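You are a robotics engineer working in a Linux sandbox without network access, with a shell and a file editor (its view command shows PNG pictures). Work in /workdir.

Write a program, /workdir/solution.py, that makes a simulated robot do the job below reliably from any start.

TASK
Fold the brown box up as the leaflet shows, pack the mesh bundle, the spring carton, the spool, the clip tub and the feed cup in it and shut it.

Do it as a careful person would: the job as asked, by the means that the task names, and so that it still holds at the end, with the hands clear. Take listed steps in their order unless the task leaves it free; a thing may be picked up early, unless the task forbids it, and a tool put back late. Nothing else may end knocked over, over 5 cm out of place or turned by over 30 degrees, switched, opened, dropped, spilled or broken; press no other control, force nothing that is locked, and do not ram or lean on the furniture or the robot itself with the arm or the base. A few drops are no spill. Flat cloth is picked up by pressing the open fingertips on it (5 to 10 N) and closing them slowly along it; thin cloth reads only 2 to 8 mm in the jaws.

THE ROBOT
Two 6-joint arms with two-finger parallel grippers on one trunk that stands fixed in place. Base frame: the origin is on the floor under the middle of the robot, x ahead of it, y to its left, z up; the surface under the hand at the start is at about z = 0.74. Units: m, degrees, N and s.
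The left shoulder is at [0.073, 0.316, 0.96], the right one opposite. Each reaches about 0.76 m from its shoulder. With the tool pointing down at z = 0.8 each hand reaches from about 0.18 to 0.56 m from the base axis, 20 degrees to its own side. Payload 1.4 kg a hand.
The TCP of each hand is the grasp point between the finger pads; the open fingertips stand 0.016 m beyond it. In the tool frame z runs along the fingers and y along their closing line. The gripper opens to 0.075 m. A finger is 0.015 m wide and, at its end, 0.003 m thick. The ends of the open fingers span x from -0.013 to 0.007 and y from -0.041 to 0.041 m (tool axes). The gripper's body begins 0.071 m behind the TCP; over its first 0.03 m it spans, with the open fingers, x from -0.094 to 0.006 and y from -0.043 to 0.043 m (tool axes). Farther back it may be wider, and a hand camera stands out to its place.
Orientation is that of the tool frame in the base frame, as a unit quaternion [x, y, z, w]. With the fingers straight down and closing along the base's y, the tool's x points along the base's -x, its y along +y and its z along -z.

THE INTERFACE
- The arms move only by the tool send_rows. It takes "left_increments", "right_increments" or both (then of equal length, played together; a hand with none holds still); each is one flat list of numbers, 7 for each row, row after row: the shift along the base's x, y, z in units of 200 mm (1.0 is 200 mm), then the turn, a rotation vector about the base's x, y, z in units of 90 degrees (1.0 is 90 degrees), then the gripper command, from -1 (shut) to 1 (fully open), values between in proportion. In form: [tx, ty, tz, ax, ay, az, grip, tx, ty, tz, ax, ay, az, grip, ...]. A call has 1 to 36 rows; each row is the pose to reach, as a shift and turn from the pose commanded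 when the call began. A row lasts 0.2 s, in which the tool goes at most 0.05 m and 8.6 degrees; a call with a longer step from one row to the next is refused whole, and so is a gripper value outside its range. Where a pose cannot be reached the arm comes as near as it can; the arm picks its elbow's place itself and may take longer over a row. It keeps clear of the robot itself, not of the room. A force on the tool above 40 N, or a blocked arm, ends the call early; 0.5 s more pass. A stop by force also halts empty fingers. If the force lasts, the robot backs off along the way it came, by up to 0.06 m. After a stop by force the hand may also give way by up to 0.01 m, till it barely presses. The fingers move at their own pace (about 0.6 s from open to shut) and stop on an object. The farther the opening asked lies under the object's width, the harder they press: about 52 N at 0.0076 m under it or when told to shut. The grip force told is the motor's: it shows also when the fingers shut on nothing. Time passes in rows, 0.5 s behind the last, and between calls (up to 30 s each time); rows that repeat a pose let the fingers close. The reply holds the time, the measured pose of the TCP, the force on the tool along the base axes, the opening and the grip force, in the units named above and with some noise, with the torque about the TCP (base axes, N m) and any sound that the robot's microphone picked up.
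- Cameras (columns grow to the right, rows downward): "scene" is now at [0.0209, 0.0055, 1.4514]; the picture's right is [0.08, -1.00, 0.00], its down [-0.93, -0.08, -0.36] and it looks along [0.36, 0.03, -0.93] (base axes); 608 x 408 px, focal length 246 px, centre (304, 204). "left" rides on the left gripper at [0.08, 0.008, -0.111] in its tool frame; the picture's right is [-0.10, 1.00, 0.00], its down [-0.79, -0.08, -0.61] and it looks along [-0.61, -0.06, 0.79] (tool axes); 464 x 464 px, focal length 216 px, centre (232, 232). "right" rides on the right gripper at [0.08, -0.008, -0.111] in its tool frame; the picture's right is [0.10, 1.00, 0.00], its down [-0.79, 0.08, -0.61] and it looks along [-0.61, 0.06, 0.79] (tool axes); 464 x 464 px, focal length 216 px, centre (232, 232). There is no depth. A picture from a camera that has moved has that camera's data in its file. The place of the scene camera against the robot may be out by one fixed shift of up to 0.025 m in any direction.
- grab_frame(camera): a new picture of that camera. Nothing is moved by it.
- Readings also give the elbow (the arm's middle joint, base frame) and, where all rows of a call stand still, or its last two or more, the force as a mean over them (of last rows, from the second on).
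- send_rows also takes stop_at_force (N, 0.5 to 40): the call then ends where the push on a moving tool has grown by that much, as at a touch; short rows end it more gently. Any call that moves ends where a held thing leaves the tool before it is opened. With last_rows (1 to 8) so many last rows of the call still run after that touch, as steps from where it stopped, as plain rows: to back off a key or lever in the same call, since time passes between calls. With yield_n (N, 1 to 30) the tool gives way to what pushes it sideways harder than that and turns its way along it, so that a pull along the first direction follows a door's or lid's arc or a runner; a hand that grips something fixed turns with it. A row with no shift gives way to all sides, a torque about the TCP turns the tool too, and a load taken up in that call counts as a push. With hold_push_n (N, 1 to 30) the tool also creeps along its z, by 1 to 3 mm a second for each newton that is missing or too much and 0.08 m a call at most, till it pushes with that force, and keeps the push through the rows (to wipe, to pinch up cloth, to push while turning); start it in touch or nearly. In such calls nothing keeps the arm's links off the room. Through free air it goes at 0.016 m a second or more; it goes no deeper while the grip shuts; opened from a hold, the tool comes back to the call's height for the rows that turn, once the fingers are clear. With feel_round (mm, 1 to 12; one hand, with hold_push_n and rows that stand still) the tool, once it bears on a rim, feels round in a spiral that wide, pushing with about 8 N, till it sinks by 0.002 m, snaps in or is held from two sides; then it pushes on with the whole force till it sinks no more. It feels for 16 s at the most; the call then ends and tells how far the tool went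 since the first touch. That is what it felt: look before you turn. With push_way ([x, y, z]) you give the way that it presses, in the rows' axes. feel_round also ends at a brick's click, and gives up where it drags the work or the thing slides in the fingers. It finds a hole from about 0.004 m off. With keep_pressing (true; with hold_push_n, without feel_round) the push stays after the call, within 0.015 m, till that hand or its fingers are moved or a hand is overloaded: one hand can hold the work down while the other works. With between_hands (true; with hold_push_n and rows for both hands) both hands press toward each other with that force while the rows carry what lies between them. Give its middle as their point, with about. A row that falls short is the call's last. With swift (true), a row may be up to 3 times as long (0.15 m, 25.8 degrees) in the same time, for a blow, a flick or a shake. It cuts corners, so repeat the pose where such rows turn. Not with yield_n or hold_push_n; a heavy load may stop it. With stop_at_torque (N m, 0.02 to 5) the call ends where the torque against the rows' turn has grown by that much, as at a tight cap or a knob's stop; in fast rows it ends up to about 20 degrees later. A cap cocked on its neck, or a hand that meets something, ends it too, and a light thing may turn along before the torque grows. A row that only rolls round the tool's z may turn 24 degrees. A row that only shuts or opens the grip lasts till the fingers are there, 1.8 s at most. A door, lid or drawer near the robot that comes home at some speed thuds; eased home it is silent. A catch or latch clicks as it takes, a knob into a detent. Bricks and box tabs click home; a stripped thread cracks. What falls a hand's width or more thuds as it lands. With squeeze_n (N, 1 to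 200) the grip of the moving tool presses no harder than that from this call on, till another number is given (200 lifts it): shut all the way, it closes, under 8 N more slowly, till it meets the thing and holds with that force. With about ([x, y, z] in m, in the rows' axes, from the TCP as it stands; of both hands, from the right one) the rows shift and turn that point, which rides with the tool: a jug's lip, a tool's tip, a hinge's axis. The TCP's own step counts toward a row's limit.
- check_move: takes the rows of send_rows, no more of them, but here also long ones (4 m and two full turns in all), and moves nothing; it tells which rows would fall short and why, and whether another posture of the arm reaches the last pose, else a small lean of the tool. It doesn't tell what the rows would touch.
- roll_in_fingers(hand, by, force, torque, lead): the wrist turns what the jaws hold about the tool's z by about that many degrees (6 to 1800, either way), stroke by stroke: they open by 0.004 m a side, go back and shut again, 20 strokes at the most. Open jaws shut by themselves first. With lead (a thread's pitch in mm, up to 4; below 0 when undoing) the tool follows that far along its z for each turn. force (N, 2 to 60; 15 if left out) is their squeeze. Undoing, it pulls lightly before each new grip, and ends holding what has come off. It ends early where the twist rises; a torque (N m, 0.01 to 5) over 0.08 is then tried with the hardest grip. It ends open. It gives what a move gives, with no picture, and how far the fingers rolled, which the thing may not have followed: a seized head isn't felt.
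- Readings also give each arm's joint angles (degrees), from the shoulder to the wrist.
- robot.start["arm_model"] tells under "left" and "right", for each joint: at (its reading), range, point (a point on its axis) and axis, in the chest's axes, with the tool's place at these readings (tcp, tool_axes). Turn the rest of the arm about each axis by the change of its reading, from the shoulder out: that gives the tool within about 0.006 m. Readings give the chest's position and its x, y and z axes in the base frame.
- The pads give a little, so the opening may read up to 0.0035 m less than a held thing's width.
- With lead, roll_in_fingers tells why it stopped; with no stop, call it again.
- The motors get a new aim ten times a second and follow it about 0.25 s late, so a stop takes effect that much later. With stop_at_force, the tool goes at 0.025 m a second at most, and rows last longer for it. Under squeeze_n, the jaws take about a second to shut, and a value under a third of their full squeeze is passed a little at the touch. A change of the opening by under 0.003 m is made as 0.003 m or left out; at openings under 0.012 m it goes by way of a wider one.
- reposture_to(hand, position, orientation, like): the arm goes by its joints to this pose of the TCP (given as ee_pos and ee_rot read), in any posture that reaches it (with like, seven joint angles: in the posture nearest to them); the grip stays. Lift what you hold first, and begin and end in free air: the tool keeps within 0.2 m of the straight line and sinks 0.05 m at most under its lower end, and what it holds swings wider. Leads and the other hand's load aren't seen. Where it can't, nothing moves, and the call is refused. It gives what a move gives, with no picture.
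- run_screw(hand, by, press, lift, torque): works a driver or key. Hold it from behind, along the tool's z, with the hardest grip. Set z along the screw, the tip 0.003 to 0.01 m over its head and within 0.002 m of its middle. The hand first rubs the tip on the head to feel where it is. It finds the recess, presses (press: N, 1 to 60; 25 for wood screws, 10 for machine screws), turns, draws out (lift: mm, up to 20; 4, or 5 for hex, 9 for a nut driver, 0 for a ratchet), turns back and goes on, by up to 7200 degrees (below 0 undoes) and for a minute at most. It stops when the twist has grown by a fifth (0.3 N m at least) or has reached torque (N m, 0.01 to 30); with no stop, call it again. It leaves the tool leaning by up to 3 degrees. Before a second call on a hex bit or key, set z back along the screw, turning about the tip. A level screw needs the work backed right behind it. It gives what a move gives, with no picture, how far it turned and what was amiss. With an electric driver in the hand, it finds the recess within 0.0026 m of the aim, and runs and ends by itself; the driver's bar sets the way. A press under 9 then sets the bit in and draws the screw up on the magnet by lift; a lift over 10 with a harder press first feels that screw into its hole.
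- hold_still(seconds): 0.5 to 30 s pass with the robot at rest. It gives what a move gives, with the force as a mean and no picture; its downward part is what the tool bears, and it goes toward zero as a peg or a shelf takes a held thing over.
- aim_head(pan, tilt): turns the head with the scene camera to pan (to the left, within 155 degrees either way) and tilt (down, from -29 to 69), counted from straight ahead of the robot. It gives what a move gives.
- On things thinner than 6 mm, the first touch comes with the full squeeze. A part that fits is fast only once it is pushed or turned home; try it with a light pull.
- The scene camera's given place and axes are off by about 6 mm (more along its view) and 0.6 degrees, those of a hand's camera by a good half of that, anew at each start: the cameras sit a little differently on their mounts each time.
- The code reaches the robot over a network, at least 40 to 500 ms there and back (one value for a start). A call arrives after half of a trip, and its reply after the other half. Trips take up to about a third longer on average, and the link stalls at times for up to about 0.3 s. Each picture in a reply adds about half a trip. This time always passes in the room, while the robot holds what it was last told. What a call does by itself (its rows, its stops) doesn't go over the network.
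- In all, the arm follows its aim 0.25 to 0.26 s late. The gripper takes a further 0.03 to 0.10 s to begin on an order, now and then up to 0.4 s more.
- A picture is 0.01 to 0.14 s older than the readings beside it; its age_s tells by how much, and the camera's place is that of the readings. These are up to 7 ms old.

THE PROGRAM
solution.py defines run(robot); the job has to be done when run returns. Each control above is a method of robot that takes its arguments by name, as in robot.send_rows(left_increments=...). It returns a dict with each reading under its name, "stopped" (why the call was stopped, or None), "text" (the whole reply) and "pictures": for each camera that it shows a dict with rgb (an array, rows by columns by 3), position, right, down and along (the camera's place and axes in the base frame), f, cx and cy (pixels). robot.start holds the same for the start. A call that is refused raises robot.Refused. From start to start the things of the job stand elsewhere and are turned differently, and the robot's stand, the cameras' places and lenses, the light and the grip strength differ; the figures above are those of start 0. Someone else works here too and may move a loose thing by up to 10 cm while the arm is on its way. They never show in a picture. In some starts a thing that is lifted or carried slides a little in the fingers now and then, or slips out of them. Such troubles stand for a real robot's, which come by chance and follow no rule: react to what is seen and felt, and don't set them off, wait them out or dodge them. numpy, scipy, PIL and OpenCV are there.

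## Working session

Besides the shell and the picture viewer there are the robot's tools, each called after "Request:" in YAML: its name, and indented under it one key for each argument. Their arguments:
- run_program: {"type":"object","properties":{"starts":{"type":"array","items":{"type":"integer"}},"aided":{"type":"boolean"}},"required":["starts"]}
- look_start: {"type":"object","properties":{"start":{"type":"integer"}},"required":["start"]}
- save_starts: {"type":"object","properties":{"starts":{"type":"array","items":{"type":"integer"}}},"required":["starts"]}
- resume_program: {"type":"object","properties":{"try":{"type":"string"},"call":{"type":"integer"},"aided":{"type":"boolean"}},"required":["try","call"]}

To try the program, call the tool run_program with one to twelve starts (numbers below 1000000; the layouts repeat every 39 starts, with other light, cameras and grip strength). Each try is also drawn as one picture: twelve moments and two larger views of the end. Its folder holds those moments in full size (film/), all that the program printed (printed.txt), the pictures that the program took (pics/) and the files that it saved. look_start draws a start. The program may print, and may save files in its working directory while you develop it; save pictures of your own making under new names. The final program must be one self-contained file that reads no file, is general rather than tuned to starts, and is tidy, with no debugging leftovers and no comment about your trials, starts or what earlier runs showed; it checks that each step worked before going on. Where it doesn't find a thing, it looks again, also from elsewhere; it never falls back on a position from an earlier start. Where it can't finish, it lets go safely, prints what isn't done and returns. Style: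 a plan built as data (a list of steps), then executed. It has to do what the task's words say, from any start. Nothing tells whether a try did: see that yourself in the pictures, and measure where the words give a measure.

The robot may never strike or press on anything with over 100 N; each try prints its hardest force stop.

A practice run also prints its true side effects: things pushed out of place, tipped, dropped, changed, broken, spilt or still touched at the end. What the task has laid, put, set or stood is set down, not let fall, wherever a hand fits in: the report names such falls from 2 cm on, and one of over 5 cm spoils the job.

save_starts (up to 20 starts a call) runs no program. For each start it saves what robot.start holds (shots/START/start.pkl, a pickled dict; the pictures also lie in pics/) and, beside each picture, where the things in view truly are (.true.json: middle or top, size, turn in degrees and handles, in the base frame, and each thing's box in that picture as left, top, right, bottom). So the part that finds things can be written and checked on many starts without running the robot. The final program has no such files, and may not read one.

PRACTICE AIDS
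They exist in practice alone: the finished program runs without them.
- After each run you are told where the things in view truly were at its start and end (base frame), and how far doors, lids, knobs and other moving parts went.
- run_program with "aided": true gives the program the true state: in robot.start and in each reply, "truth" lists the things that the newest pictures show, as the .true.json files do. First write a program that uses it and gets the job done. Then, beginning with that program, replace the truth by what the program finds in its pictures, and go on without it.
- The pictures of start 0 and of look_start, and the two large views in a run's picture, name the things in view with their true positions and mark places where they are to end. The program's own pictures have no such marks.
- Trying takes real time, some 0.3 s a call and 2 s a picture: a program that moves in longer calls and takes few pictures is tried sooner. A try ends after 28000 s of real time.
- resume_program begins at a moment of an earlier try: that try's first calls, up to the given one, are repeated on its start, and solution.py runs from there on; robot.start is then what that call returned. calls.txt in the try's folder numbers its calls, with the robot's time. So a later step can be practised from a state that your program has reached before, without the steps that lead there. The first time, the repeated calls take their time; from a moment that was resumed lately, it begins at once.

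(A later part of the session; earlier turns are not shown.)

```bash
cd /workdir; cat src/20_see.py
```

```text
# ---------------------------------------------------------------- pictures

GRIPPER = MM * np.array([(x, y, z) for x in (7, -94) for y in (-41, 41) for z in (-67, -92)])
FINGER = MM * np.array([(6, 0, 12), (-3, 0, 15), (7, 19, -62), (7, 19, -70), (7, 4, -80), (7, -2, -72), (-50, 0, -35), (-94, 0, -58)])


class Shot:
    """A picture, in colours relative to the table's, and the readings that go with it."""

    def __init__(self, rig, name, picture):
        self.name, self.f, self.centre = name, picture['f'], np.array([picture['cx'], picture['cy']]) - 0.5
        self.given = pose(picture['position'], axes(picture['along'], picture['right']))
        self.own = np.zeros(picture['rgb'].shape[:2], 'f4')
        if name in HANDS:
            self.q, self.play = rig.q[name], rig.play[name]
            for part in [GRIPPER] + [(FINGER + Y * rig.width(name) / 2) * [1, s, 1] for s in (1, -1)]:
                cv2.fillConvexPoly(self.own, cv2.convexHull(self.project(self.given, apply(rig.read[name], part)).astype('i4')), 1)
            self.own = cv2.dilate(self.own, np.ones((15, 15)))
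        self.balls = np.vstack([rig.arm[h].balls(rig.tool(h)) for h in HANDS if h != name])
        self.colour = cv2.GaussianBlur(picture['rgb'].astype('f4'), (0, 0), 0.7) + 4
        if name not in rig.white:
            rig.white[name] = self.table_colour()
        self.colour /= rig.white[name]
        self.dark = 0.22 if name in HANDS else 0.45

    def table_colour(self):
        spots = np.stack(np.meshgrid(np.arange(0.33, 0.55, 0.005), np.arange(-0.55, 0.55, 0.005), TABLE), -1).reshape(-1, 3)
        colours = self.sample(self.colour, self.project(self.given, spots[~self.hides(self.given, spots)]), 0)
        level = colours.mean(1)
        grey = (level > 65) & (level < 190) & (np.ptp(colours, axis=1) < 0.27 * level)
        if grey.sum() < 50:
            raise Failed('the table is not in view')
        return np.median(colours[grey], 0).astype('f4')

    def project(self, camera, points):
        local = apply(inv(camera), points)
        return self.centre + self.f * local[..., :2] / np.maximum(local[..., 2:], 1e-3)

    def rays(self, camera, pixels):
        return np.concatenate([(pixels - self.centre) / self.f, np.ones(pixels.shape[:-1] + (1,))], -1) @ camera[:3, :3].T

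    def hides(self, camera, points):
        """Which points lie behind an arm."""
        sights, middles = points - camera[:3, 3], self.balls[:, :3] - camera[:3, 3]
        lengths = np.linalg.norm(sights, axis=-1, keepdims=True)
        along = np.clip(sights / lengths @ middles.T, 0, lengths)
        other = ((middles ** 2).sum(1) - 2 * along * (sights / lengths @ middles.T) + along ** 2 < self.balls[:, 3] ** 2).any(-1)
        return other | (self.sample(self.own, self.project(camera, points), 0) > 0)

    def sample(self, image, pixels, outside=np.nan):
        flat = pixels.reshape(-1, pixels.shape[-2] if pixels.ndim > 2 else 1, 2).astype('f4')
        values = cv2.remap(image, flat, None, cv2.INTER_LINEAR, borderValue=(outside,) * 3)
        return values.reshape(pixels.shape[:-1] + image.shape[2:])

    def plan_view(self, camera, centre, reach, cell, height=0.0):
        """The picture as seen from straight above on a level plane: its points and their colours."""
        steps = np.arange(-round(reach / cell), round(reach / cell) + 1) * cell
        points = np.stack(np.meshgrid(centre[0] + steps, centre[1] + steps, TABLE + height, indexing='ij'), -1)[:, :, 0]
        return points, self.sample(self.colour, self.project(camera, points))


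def warmth_of(colour):
    return (colour[..., 0] - colour[..., 2]) / (colour[..., 0] + colour[..., 2])


def brownness_of(colour):
    """About 0.24 on card, 0.08 on the floor and 0 on the table."""
    return np.minimum(warmth_of(colour), 1.8 * warmth_of(colour[..., [1, 0, 2]]))


# ---------------------------------------------------------------- seeing the box

def panel_rims():
    """Points along the rim of every panel (panel, x, y, outward x, outward y), and the rims as half planes."""
    samples, planes = [], np.zeros((len(NAMES), 7, 3))
    for k, panel in enumerate(PANELS.values()):
        for j, (a, b) in enumerate(zip(panel.corners, np.roll(panel.corners, -1, 0))):
            d, length = unit(b - a), np.linalg.norm(b - a)
            planes[k, j] = d[1], -d[0], a @ [-d[1], d[0]]
            samples += [(k, *(a + t * d), d[1], -d[0]) for t in np.arange(0.003, length - 0.0029, 0.004) if length > 0.012]
    samples = np.array(samples)
    from_tab = np.where(samples[:, 2] < -0.176, abs(abs(samples[:, 1]) - 0.05), 1)
    samples[from_tab < 0.014, 2] -= 0.0029
    return samples[abs(from_tab - 0.016) > 0.003], planes


RIMS, RIM_PLANES = panel_rims()


def first_hit(frames, origin, rays):
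    """The nearest panel on each ray, and its distance in lengths of the ray."""
    start = np.einsum('pji,pj->pi', frames[:, :3, :3], origin - frames[:, :3, 3])
    ways = rays @ frames[:, :3, :3]
    far = (CARD / 2 - start[:, 2:]) / (ways[..., 2] + 1e-12)
    spots = start[:, None, :2] + far[..., None] * ways[..., :2]
    inside = (spots @ RIM_PLANES[:, :, :2].transpose(0, 2, 1) + RIM_PLANES[:, None, :, 2]).max(-1) <= 0.0005
    far = np.where(inside & (far > 0), far, np.inf)
    return far.argmin(0), far.min(0)


class Tracker:
    """Fits the camera's pose in the box's frame, and the folds, to the edges in a picture."""

    def __init__(self, rig, shot):
        self.shot, self.box, self.edge = shot, rig.box(), rig.edge
        self.camera, self.folds = inv(self.box) @ rig.camera(shot), rig.state[FOLDS].copy()
        self.first = self.camera, self.folds.copy()
        self.slopes = slopes(lambda s: self.change(inv(rig.box(s)) @ rig.camera(shot, s), s[FOLDS]), rig.state)
        self.floor = np.diag(np.square([0.0005] * 3 + [0.002] * 3 + [0.008] * len(self.folds)))
        self.prior = np.linalg.inv(self.slopes @ rig.cov @ self.slopes.T + np.diag(np.diag(self.floor) * (np.arange(20) < 6)))

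    def change(self, camera, folds):
        return np.r_[twist_to(self.first[0], camera), folds - self.first[1]]

    def contours(self, rims, folds):
        """Those of the rim points that should show as an edge: the point on the blank, its pixel,
        the way across the edge, and what lies behind it: card (0), the table (1) or the floor (2)."""
        shot, camera, frames, panel = self.shot, self.camera, panel_frames(folds), rims[:, 0].astype(int)
        R = frames[panel, :3, :3]
        low, out = (R[..., :2] @ rims[:, 1:3, None])[..., 0] + frames[panel, :3, 3], (R[..., :2] @ rims[:, 3:5, None])[..., 0]
        pixels = shot.project(camera, low)
        along = shot.project(camera, low + MM * cross(out, R[..., 2])) - pixels
        across = np.c_[along[:, 1], -along[:, 0]] / (np.linalg.norm(along, axis=1, keepdims=True) + 1e-9)
        across *= np.sign(((shot.project(camera, low + MM * out) - pixels) * across).sum(1, keepdims=True))
        upper = ((shot.project(camera, low + CARD * R[..., 2]) - pixels) * across).sum(1) > 0
        points = low + CARD * R[..., 2] * upper[:, None]
        pixels, depth = shot.project(camera, points), apply(inv(camera), points)[:, 2]
        beyond = shot.rays(camera, pixels + 2.5 * across)
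        behind, far = first_hit(frames, camera[:3, 3], beyond)
        ground = apply(self.box, camera[:3, 3] + beyond * (camera[2, 3] / np.maximum(-beyond[:, 2:], 1e-3)))[:, 0] - self.edge
        bare = np.isinf(far)
        slanted = abs((frames[behind, :3, 2] * R[..., 2]).sum(1)) < 0.8
        shows = (np.where(bare, (ground > -0.1) & (ground < 0.375), slanted & (far > depth + 0.001)) & (depth > 0.03)
                 & (first_hit(frames, camera[:3, 3], shot.rays(camera, pixels - 0.5 * across))[1] > depth - 0.006)
                 & (abs(pixels - shot.centre) < shot.centre - 4).all(1) & (np.linalg.norm(along, axis=1) > 0.25 * MM * shot.f / depth)
                 & ~shot.hides(self.box @ camera, apply(self.box, points)))
        return panel[shows], np.c_[rims[:, 1:3], CARD * upper][shows], pixels[shows], across[shows], (bare * np.where(ground > 0.008, 1, 2))[shows]

    def search(self, pixels, across, bare, radius):
        """The best edge within so many pixels of each: its offset, its strength, and whether an edge there is sure to show."""
        steps = np.arange(-radius - 3, radius + 3.1, 0.5)
        line = pixels[:, None] + steps[None, :, None] * across[:, None]
        along = across[:, None, ::-1] * [1, -1] * (1 if self.shot.name == 'scene' else 2.5)
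        colour = np.mean([self.shot.sample(self.shot.colour, line + k * along) for k in (-1, 0, 1)], 0)
        warmth, light = brownness_of(colour), colour.mean(2)
        within, without = warmth[:, :-12] > 0.13, warmth[:, 12:] > 0.11
        outline = np.where(within & ~without & (light[:, 12:] > self.shot.dark), (warmth[:, 4:-8] - warmth[:, 8:-4]) / 0.06, 0)
        shading = np.where(within & without, abs(np.log(light[:, 4:-8] / light[:, 8:-4])) / 0.12, 0)
        edge = np.nan_to_num(np.where(bare[:, None], outline, shading))
        k = np.clip((edge * (1 - 0.3 * abs(steps[6:-6]) / radius)).argmax(1), 1, edge.shape[1] - 2)
        a, peak, b = (edge[np.arange(len(k)), k + d] for d in (-1, 0, 1))
        middle = len(steps) // 2
        dark = (light[:, middle - 6:middle + 7:12] < self.shot.dark + 0.08) & ~(warmth[:, middle - 6:middle + 7:12] > 0.13)
        return steps[6:-6][k] + 0.5 * np.clip(0.5 * (a - b) / (a - 2 * peak + b - 1e-9), -1, 1), peak, ~dark.any(1) & (bare < 2)

    def scan(self, name, low, high, rims):
        """Try the angles of one fold; take the one whose edges show best."""
        k, scores, angles = NAMES.index(name), [], np.radians(np.arange(low, high + 1, 2.5))
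        for angle in angles:
            self.folds[k - 1] = angle
            _, _, pixels, across, bare = self.contours(rims[CARRIES[k, rims[:, 0].astype(int)]], self.folds)
            offset, peak, free = self.search(pixels, across, bare, 2.5) if len(pixels) else np.zeros((3, 0))
            scores.append((np.where(bare, 1, 0.5) * ((peak > 1) / (1 + (offset / 2) ** 2) - 0.4 * free)).sum())
        self.folds[k - 1] = angles[np.argmax(scores)] if max(scores) > 2 else self.first[1][k - 1]
        return max(scores)

    def refine(self, rims, radii):
        """Tells how many edge points fit, and their share of those that should."""
        shot, creases = self.shot, np.array([[p.crease, p.axis] for p in PANELS.values()])[1:]
        for radius in radii:
            panel, spots, pixels, across, bare = self.contours(rims, self.folds)
            if len(panel) < 10:
                return 0, 0.0
            offset, peak, free = self.search(pixels, across, bare, radius)
            target = (pixels * across).sum(1) + offset
            for _ in range(3):
                frames = panel_frames(self.folds)
                points = (frames[panel, :3, :3] @ spots[..., None])[..., 0] + frames[panel, :3, 3]
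                local = apply(inv(self.camera), points)
                miss = (shot.project(self.camera, points) * across).sum(1) - target
                pull = shot.f / local[:, 2:] * np.c_[across, -(across * local[:, :2]).sum(1) / local[:, 2]] @ self.camera[:3, :3].T
                pivots, ways = np.moveaxis(creases @ frames[1:, :3, :3].transpose(0, 2, 1), 1, 0)
                swings = (cross(ways, points[:, None] - pivots - frames[1:, :3, 3]) * pull[:, None]).sum(-1) * CARRIES[1:, panel].T
                J = np.c_[-pull, -cross(points - self.camera[:3, 3], pull), swings]
                spread = max(0.7, radius / 5) * np.where(bare, 1, 2.5)
                weight = (peak > 1) / (1 + (miss / spread) ** 2) / (1.5 * spread) ** 2
                self.info = J.T @ (J * weight[:, None])
                step = -np.linalg.solve(self.info + self.prior, J.T @ (weight * miss) + self.prior @ self.change(self.camera, self.folds))
                self.camera, self.folds = nudged(self.camera, step[:6]), self.folds + step[6:]
        fits = (peak > 1) & (abs(miss) < 1.5) & (bare > 0)
        self.last = panel, pixels, bare, fits, free, (peak > 1) & (abs(miss) < 3)
        return fits.sum(), fits.sum() / max(1, ((bare > 0) & (free | fits)).sum())

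    def teach(self, rig):
        """Take the fit into the running estimate."""
        one, gain = np.eye(len(self.prior)), rig.cov @ self.slopes.T
        info = np.linalg.solve(one + self.info @ self.floor, self.info)
        rig.state = rig.state + gain @ self.prior @ self.change(self.camera, self.folds)
        rig.cov = rig.cov - gain @ info @ np.linalg.solve(one + self.slopes @ gain @ info, gain.T)
        rig.cov = (rig.cov + rig.cov.T) / 2


def match_box(rig, shot, reach, yaws):
    """The box's place, near the believed one, at which it best covers the card-coloured ground."""
    cell, size, camera, best = 0.004, 95, rig.camera(shot), (0, rig.state[BOX].copy())
    points, colour = shot.plan_view(camera, rig.state[BOX], reach + size * cell, cell)
    warmth, seen = warmth_of(colour), (colour.mean(2) > 0.5) & (points[..., 0] > rig.edge)
    ground = np.where((warmth > 0.13) & (warmth < 0.5), 1, np.where((warmth < 0.13) & seen, -1, 0)).astype('f4')
    for yaw in rig.state[BOX][2] + np.radians(yaws):
        inside, box = np.zeros((2 * size + 1,) * 2, 'u1'), flat_pose([*rig.state[BOX][:2], yaw])
        for corners in panel_corners(rig.state[FOLDS]):
            sights = apply(box, corners) - camera[:3, 3]
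            shadow = camera[:3, 3] + sights * (camera[2, 3] - TABLE) / np.maximum(-sights[:, 2:], 0.01) - box[:3, 3]
            cv2.fillPoly(inside, [np.round((shadow[:, 1::-1] / cell + size) * 16).astype('i4')], 1, shift=4)
        score = cv2.matchTemplate(ground, (2.0 * inside - cv2.dilate(inside, np.ones((17, 17)))).astype('f4'), cv2.TM_CCORR)
        if score.max() > best[0]:
            row, column = np.unravel_index(score.argmax(), score.shape)
            best = score.max(), np.r_[points[row + size, column + size, :2], yaw]
    return best[1]


def track(rig, shot, loose, start):
    """Fit the box from this place on. Tells how many edge points fit, their share, and the tracker."""
    tracker, known = Tracker(rig, shot), np.ones(len(NAMES), bool)
    tracker.camera = inv(flat_pose(start)) @ rig.camera(shot)
    for name, _, _ in loose:
        known &= ~CARRIES[NAMES.index(name)]
    tracker.refine(RIMS[known[RIMS[:, 0].astype(int)]], (5, 3) if shot.name == 'scene' else (14, 9, 6, 4))
    for k, (name, low, high) in enumerate(loose):
        later = CARRIES[[NAMES.index(n) for n, _, _ in loose[k + 1:] if CARRIES[NAMES.index(name), NAMES.index(n)]]].any(0)
        tracker.scan(name, low, high, RIMS[~later[RIMS[:, 0].astype(int)]])
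    return *tracker.refine(RIMS, (3, 2, 2) if shot.name == 'scene' else (5, 3, 3)), tracker


def fit_box(rig, shot, loose=(), start=None):
    """Learn from a picture where the box is and how it is folded; loose lists (panel, least angle, greatest angle)
    for the folds that may be anywhere in that range. Tells whether the picture fitted."""
    count, share, tracker = track(rig, shot, loose, rig.state[BOX] if start is None else start)
    if share < 0.8 and start is None:
        cov = rig.cov.copy()
        rig.doubt(BOX, [0.012, 0.012, 0.03])
        slid = max((track(rig, shot, loose, rig.state[BOX] + np.r_[0.014 * polar(way), 0]) for way in range(0, 360, 90)), key=lambda fit: fit[0] * fit[1])
        if slid[0] * slid[1] > 1.25 * count * share:
            count, share, tracker = slid
        else:
            rig.cov = cov
    rig.tracker, rig.quality = tracker, (count, round(share, 2))
    if count < (110 if shot.name == 'scene' else 40) or share < 0.55:
        return False
    tracker.teach(rig)
    return True
```

```bash
cd /workdir; cat src/25_things.py src/30_moves.py
```

```text
# ---------------------------------------------------------------- seeing the things and the table

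class Thing:
    """One of the things to pack. Sizes in millimetres; tint tells its colour from (red, green, blue),
    that colour reaches so deep down from its top, and label is the share of its top that is white."""

    def __init__(self, name, size, squeeze, tint=None, deep=0, label=None):
        self.name, self.squeeze, self.tint, self.deep, self.label = name, squeeze, tint, deep * MM, label
        self.length, self.width, self.height = np.multiply(size, MM)
        self.round = self.length == self.width
        self.radius = self.length / 2 if self.round else np.hypot(self.length, self.width) / 2

    def outline(self, place, share=1):
        """Its rim on the table when it stands at (x, y, yaw)."""
        rim = polar(np.arange(0, 360, 15)).T if self.round else np.array([(1, 1), (-1, 1), (-1, -1), (1, -1)])
        return apply(flat_pose(place), np.c_[rim * [self.length / 2, self.width / 2] * share, np.zeros(len(rim))])


THINGS = {thing.name: thing for thing in (
    Thing('mesh bundle', (79, 54, 21), 14, lambda r, g, b: (r < 0.84 * g) & (b < 0.96 * g) & (b > r) & (g < 0.85), 14, (0.28, 1)),
    Thing('spring carton', (70, 36, 26), 14, lambda r, g, b: (b < 0.45 * g) & (r > g) & (r < 2 * g), 26),
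    Thing('spool', (50, 50, 24), 16, lambda r, g, b: (r < 0.78 * b) & (g < 0.88 * b), 24, 0.72),
    Thing('clip tub', (49, 49, 29), 14, lambda r, g, b: g < 0.46 * r, 6),
    Thing('feed cup', (42, 42, 30), 12))}


def pattern(points, margin):
    """A template in cells of a millimetre: the shape round these points, less a margin outside it."""
    inside = np.zeros((131, 131), 'u1')
    cv2.fillConvexPoly(inside, cv2.convexHull(np.round((points[:, 1::-1] / MM + 65) * 16).astype('i4')), 1, shift=4)
    return cv2.GaussianBlur((2.0 * inside - cv2.dilate(inside, np.ones((2 * margin + 1,) * 2))).astype('f4'), (0, 0), 2) / float(inside.sum())


def find_rim(thing, colour, cell):
    """How well a thin pale ring of the thing's size shows round each cell."""
    blue = cv2.GaussianBlur(np.log(np.nan_to_num(colour[..., 2], nan=1)), (0, 0), 0.0012 / cell)
    pale = (abs(warmth_of(colour)) < 0.17) & (colour[..., 2] > 0.7)

    def at(image, radius, way):
        return np.roll(image, -np.round(radius * way / cell).astype(int), (0, 1))
    radius = thing.radius - 0.0015
    return np.mean([np.clip(at(blue, radius, way) - np.maximum(at(blue, radius - 0.006, way), at(blue, radius + 0.006, way)), -0.05, 0.15)
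                    * at(pale, radius, way) for way in polar(np.arange(0, 360, 15)).T], 0) / 0.053


def find_thing(rig, shot, thing, centre, reach, floor=0.0):
    """Where (x, y, yaw) a thing stands within reach of a point, and how well it shows there (about 1 when plainly)."""
    camera, cell = rig.camera(shot), 0.002 if reach > 0.15 else 0.001
    points, colour = shot.plan_view(camera, centre, reach + 0.07, cell, floor + thing.height)
    allowed = (abs(points[..., :2] - centre[:2]).max(-1) <= reach) & (points[..., 0] > rig.edge)
    if thing.tint is None:
        score = cv2.GaussianBlur(find_rim(thing, colour, cell), (0, 0), 1) * allowed
        return np.r_[points.reshape(-1, 3)[score.argmax(), :2], 0], score.max()
    tinted = thing.tint(*np.moveaxis(colour, -1, 0)).astype('f4')
    near = points.reshape(-1, 3)[(cv2.blur(tinted, (round(thing.length / cell),) * 2) * allowed).argmax()]
    if reach > 0.15:
        return find_thing(rig, shot, thing, near, 0.03, floor)
    tinted = cv2.morphologyEx(tinted, cv2.MORPH_CLOSE, np.ones((11, 11)))
    pale = np.nan_to_num(colour.min(2), nan=0.5)
    white = np.clip((pale / cv2.blur(pale, (61, 61)) - 1.1) / 0.3, 0, 1)
    row, column = np.round((near - points[0, 0])[:2] / cell).astype(int)
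    part, best = (slice(max(0, row - 85), row + 86), slice(max(0, column - 85), column + 86)), (0, np.r_[near[:2], 0])
    for yaw in np.radians([0] if thing.round else np.arange(0, 180, 3)):
        top = thing.outline([*near[:2], yaw]) + (floor + thing.height) * Z
        foot = top + (camera[:3, 3] - top + thing.deep * Z) * thing.deep / (camera[2, 3] - top[0, 2] + thing.deep)
        score = cv2.matchTemplate(tinted[part], pattern(np.vstack([top, foot]) - near, 12), cv2.TM_CCORR)
        if thing.label:
            label = cv2.matchTemplate(white[part], pattern(thing.outline([0, 0, yaw], thing.label), 5), cv2.TM_CCORR)
            score = np.clip(score, 0, 0.3) * (1 + 2 * label) + 0.2 * score
        if score.max() > best[0]:
            best = score.max(), np.r_[points[part][65:, 65:][np.unravel_index(score.argmax(), score.shape)][:2], yaw]
    return best[1], best[0] / 0.7


def bare_table(rig, shot):
    """A plan view of the table: its points, their colours, and which of them show the bare top."""
    points, colour = shot.plan_view(rig.camera(shot), (0.45, 0), 0.78, 0.004)
    return points, colour, (np.ptp(colour, axis=2) < 0.13 * colour.mean(2)) & (abs(colour.mean(2) - 1) < 0.38)


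def find_table(rig, shot):
    """Find the table's ends, its front edge and the foot of the leaflet."""
    points, colour, bare = bare_table(rig, shot)
    x, y = points[:, 0, 0], points[0, :, 1]
    green = np.clip((colour[..., 1] / colour[..., ::2].max(2) - 1.08) / 0.03, -1, 1)
    green = np.nan_to_num(green * (colour.mean(2) > 0.3) * ~shot.hides(rig.camera(shot), points))[(x > 0.33) & (x < 0.74)].mean(0)
    rise, cells = np.convolve(green, np.r_[np.ones(8), -np.ones(8)], 'same'), round(2 * HALF_TABLE / (y[1] - y[0]))
    rig.middle = y[np.argmax(rise[cells:] - rise[:-cells])] + HALF_TABLE
    top = (bare | (warmth_of(colour) > 0.13) & (colour.mean(2) > 0.9))[:, abs(y - rig.middle) < 0.45].mean(1)
    rig.edge = x[np.argmax((np.convolve(top > 0.6 * top.max(), np.ones(10))[9:] == 10) & (x > 0.2))]
    white = (colour.min(2) > 1.3) & ~shot.hides(rig.camera(shot), points) & (x > rig.edge + 0.24)[:, None] & (abs(y) < 0.48)
    white = cv2.morphologyEx(white.astype('u1'), cv2.MORPH_OPEN, np.ones((1, 12)))
    first = np.argmax(white.sum(1) > 35)
    if not first:
        raise Failed('the leaflet is not in view')
    low = white[max(0, first - 12):first + 14]
    across, foot = y[low.any(0)], x[max(0, first - 12) + low.argmax(0)][low.any(0)]
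    line = cv2.fitLine(np.float32([across, foot]).T, cv2.DIST_L1, 0, 1e-4, 1e-4).ravel()
    skew, across = line[1] / line[0], across[abs(foot - line[3] - (across - line[2]) * line[1] / line[0]) < 0.01]
    rig.leaflet = np.array([line[3] - skew * line[2] - 0.005, skew, min(across[0], across[-1] - 0.42), max(across[-1], across[0] + 0.42)])


# ---------------------------------------------------------------- common moves

HOME = {h: pose([0.235, 0.365 * SIDE[h], 1.07], rot(Y, -25) @ DOWN) for h in HANDS}


def tool_at(tip, R):
    return pose(tip - R @ TIP, R)


def wrench_at(T, point, force):
    return np.r_[force, np.cross(point - apply(T, TIP), force)]


def hand_for(rig, y):
    """The hand on the side of the box's lid (y > 0) or of its front."""
    return 'left' if y * rig.box()[1, 1] > 0 else 'right'


def headroom(rig):
    """A height at which the fingertips pass over the box."""
    return max(0.085, 0.04 + max(corners[:, 2].max() for corners in panel_corners(rig.state[FOLDS])))


def park(rig, *hands):
    for h in hands:
        if np.linalg.norm(twist_to(rig.goal[h], HOME[h])) > 0.001:
            rig.travel(h, HOME[h], headroom(rig) if h == hand_for(rig, 1) else 0.1)


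def withdraw(rig, h, far=0.08):
    """Take the load off a hand and draw it back along its fingers."""
    T = rig.goal[h]
    rig.go(h, T, shifted(T, 0.006 * Z), shifted(T, 0.01 * Z - far * T[:3, 2]), loose=True)


def leaning(rig, y, lean):
    """The hand leaning toward the box's lid (y > 0) or front, with its camera toward the robot."""
    across = rig.box()[:3, 0]
    return rot(across, -lean * np.sign(y)) @ axes(-Z, -np.sign(across[0]) * across)


def bear_down(rig, h, T, opening, force):
    park(rig, OTHER[h])
    rig.travel(h, shifted(T, 0.012 * Z), 0.09, opening)
    rig.go(h, T, T, push=[np.zeros(3), -force * Z], step=0.006)


def pin_lid(rig):
    """Hold the flat lid down with the shut fingers."""
    bear_down(rig, hand_for(rig, 1), tool_at(apply(rig.box(), [0, 0.22, 0]), leaning(rig, 1, 35)), 0.0, 20)


def hold_base(rig, y, lean, force):
    """Hold the base down with the open fingers, leaning away from the other hand."""
    box = rig.box()
    R = box[:3, :3] @ rot(X, -lean * np.sign(y)) @ axes(-Z, np.sign(y) * Y)
    bear_down(rig, hand_for(rig, y), tool_at(apply(box, [0, y, 0]), R), 0.075, force)


def observe(rig, camera, *loose):
    """Bring the estimate of the box up to date; loose is as for fit_box."""
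    rig.doubt(BOX, [0.003, 0.003, 0.02])
    rig.doubt([HINGE[name] for name in HINGE if rig.angle(name) > 3 and name not in rig.fixed], 0.03)
    rig.doubt([HINGE[name] for name, _, _ in loose], 0.5)
    shot = rig.look(camera)
    if fit_box(rig, shot, loose):
        return
    rig.doubt(BOX, [0.05, 0.05, 0.3])
    wide = shot if camera == 'scene' else rig.look('scene')
    before, rig.state[BOX] = rig.state[BOX].copy(), match_box(rig, wide, 0.13, np.arange(-40, 41, 2))
    found = fit_box(rig, wide, loose)
    if not found:
        rig.state[BOX] = before
    if not (camera != 'scene' and fit_box(rig, shot, loose) or found):
        raise Failed('the box is not to be made out')


# ---------------------------------------------------------------- looking round

def find_blank(rig):
    """Move the arms out of view, and find the blank and the table's edge."""
    rig.follow({h: [HOME[h]] for h in HANDS}, step=0.04)
    rig.take(rig.robot.aim_head(pan=0, tilt=62))
    shot = rig.look('scene')
    rig.state[BOX] = 0.42, 0.05, 0
    rig.state[BOX] = match_box(rig, shot, 0.3, np.r_[-60:61:3, 120:241:3])
    if not fit_box(rig, shot):
        raise Failed('the blank is not to be made out')
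    find_table(rig, shot)


def calibrate(rig, h):
    """Look at the blank from several sides, to learn where this hand truly is."""
    s, fitted = SIDE[h], 0
    rig.look(h)
    middle = np.r_[np.clip(rig.state[BOX][0], 0.35, 0.46), rig.state[BOX][1], TABLE]
    for shift, yaw, lean in (((-0.04, 0.06, 0.15), 45, (0, -10)), ((-0.03, 0.02, 0.08), 90, (-20, 0)), ((-0.05, -0.04, 0.08), 10, (-25, 0)),
                             ((0, 0, 0.08), 50, (10, -25)), ((-0.05, 0.05, 0.07), 110, (0, 0))):
        T = pose(middle + np.multiply(shift, [1, s, 1]), turn(np.radians([lean[0] * s, lean[1], 0])) @ rot(Z, -s * yaw) @ DOWN)
        while rig.arm[h].room([T]) < 3 and T[0, 3] > 0.25:
            T = shifted(T, 0.01 * unit((rig.arm[h].points[0] - T[:3, 3]) * [1, 1, 0]))
        rig.travel(h, T, 0.07)
        shot = rig.look(h)
        fitted += fitted > 0 and fit_box(rig, shot) or fit_box(rig, shot, (), match_box(rig, shot, 0.12, np.arange(-12, 13, 1.5)))
    park(rig, h)
    if fitted < 4:
        observe(rig, 'scene')
        raise Failed('the %s hand does not see the blank well' % h)


def facing(rig):
    """1 when the lid lies to the robot's left, else -1."""
    return 1 if np.cos(rig.state[BOX][2]) > 0 else -1


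def named(rig, name):
    """The panel that 'near' or 'far' in its name stands for."""
    near, far = HANDS[::facing(rig)]
    return name.replace('near', near).replace('far', far)


def work_place(rig):
    """Where both hands can best work on the blank. It stays short of the leaflet, with room for a finger
    beyond the far side or wing while that is the next to be folded."""
    toward, rim = facing(rig), np.vstack(panel_corners(rig.state[FOLDS]))
    if rig.angle(named(rig, 'far side')) < 45:
        rim = np.vstack([rim, [toward * 0.148, 0, 0]])
    elif rig.angle('front wall') > 80 and rig.angle(named(rig, 'far lid wing')) < 45:
        rim = np.vstack([rim, [toward * 0.135, 0.215, 0]])
    across = 0.25 * rig.middle - 0.11 * toward
    x, y = toward * rim[:, 0], toward * rim[:, 1] + across
    foot, skew, right, left = rig.leaflet
    room = foot + skew * y - x - 0.005 + np.maximum(0, np.maximum(right - y, y - left) - 0.03)
    return np.array([min(max(0.39, rig.edge + 0.103), room.min()), across, np.pi * (toward < 0)])


def packing_place(rig):
    return np.array([min(max(0.33, rig.edge + 0.078), work_place(rig)[0]), 0.3 * rig.middle, work_place(rig)[2]])


def way_to(rig, place):
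    """The box's places on a slide to this one; it turns about the middle of the blank."""
    start, middle = rig.state[BOX], np.array([0, 0.075, 0])
    ends = apply(flat_pose(start), middle), apply(flat_pose(place), middle)
    yaws = start[2] + np.linspace(0, 1, 8) * ((place[2] - start[2] + np.pi) % (2 * np.pi) - np.pi)
    return np.array([np.r_[(point - turn(yaw * Z) @ middle)[:2], yaw] for point, yaw in zip(np.linspace(*ends, 8), yaws)])


def is_at(rig, place, within):
    way = way_to(rig, place)
    return np.linalg.norm((way[-1] - way[0]) * [1, 1, 0.15 * (rig.angle('back wall') < 10)]) < within


def drag_box(rig, place):
    """Slide the box under the shut fingers of one hand, or of both where it has to turn."""
    def path(h, y, lean, yaw):
        boxes = [flat_pose(p) for p in way_to(rig, place)]
        tip = apply(boxes[4], [0, y, 0])
        hold = inv(boxes[4]) @ tool_at(tip, rot(np.cross(tip - rig.arm[h].points[0], Z), lean) @ rot(Z, yaw) @ DOWN)
        return [box @ hold for box in boxes]

    def ease(h, *hold):
        mine = path(h, *hold)
        gaps = [500 * rig.gap(h, [mine[k]], path(other, *its)[k]) for other, its in holds.items() for k in (0, -1)]
        return min([12, rig.arm[h].room(mine), 500 * rig.clearance(h, mine)] + gaps)
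    flat, holds = rig.angle('back wall') < 10, {}
    if flat and abs(way_to(rig, place)[-1, 2] - rig.state[BOX][2]) > 0.055:
        force, choices = 12, [[(hand_for(rig, y), y) for y in ys] for ys in ((0.24, 0.19), (-0.04, -0.01))]
    else:
        place = np.r_[place[:2], rig.state[BOX][2]]
        force, choices = 15, [[(h, y) for y in (0.02, 0.2) for h in HANDS] if flat else [(hand_for(rig, -1), -0.01)]]
    for spots in choices:
        h, *hold = max([(*spot, lean, yaw) for spot in spots for lean in (10, 0, 22, 35) for yaw in (0, 40, -40, 80, -80)], key=lambda c: ease(*c))
        holds[h] = hold
    park(rig, *[h for h in HANDS if h not in holds or len(holds) > 1])
    for h in holds:
        rig.travel(h, shifted(path(h, *holds[h])[0], 0.06 * Z), 0.1, 0.075)
        if h == next(iter(holds)):
            observe(rig, h)
    paths = {h: path(h, *holds[h]) for h in holds}
    rig.follow({h: [shifted(paths[h][0], 0.012 * Z)] for h in holds}, dict.fromkeys(holds, 0.0), rest=2)
    rig.follow({h: paths[h][:1] * 2 for h in holds}, pushes=dict.fromkeys(holds, [np.zeros(3), -force * Z]), step=0.006)
    friction = dict.fromkeys(holds, 0.25 * force)

    def left_to(h, k):
        return (apply(paths[h][k], TIP) - apply(rig.tool(h), TIP)) * [1, 1, 0]
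    for k in (1, 2, 3, 4, 5, 6, 7, 7, 7):
        ways = {h: left_to(h, k) / max(0.004, np.linalg.norm(left_to(h, k))) for h in holds}
        if max(np.linalg.norm(left_to(h, k)) for h in holds) > 0.003:
            rig.follow({h: [rig.goal[h], paths[h][k]] for h in holds}, pushes={h: friction[h] * ways[h] - force * Z for h in holds}, step=0.012)
            friction = {h: np.clip(friction[h] + 150 * left_to(h, k) @ ways[h], 1, 0.55 * force) for h in holds}
    whole = way_to(rig, place)[-1] - rig.state[BOX]
    rig.state[BOX] += whole - np.mean([left_to(h, 7) for h in holds], 0)
    rig.doubt(BOX, 0.005 + 0.2 * abs(whole))
    rig.follow({h: [rig.tool(h)] for h in holds}, pushes=dict.fromkeys(holds, -force * Z), rest=0, step=0.006)
    rig.follow({h: [rig.goal[h], shifted(rig.goal[h], 0.006 * Z), shifted(rig.goal[h], 0.06 * Z)] for h in holds})
    park(rig, *HANDS)
    observe(rig, 'scene')


def slide_box(rig, where):
    """Bring the box to the place that where tells."""
    for within in (0.013, 0.013, 0.018):
        if not is_at(rig, where(rig), within):
            drag_box(rig, where(rig))
    if not is_at(rig, where(rig), 0.028):
        raise Failed('the box does not follow')
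```

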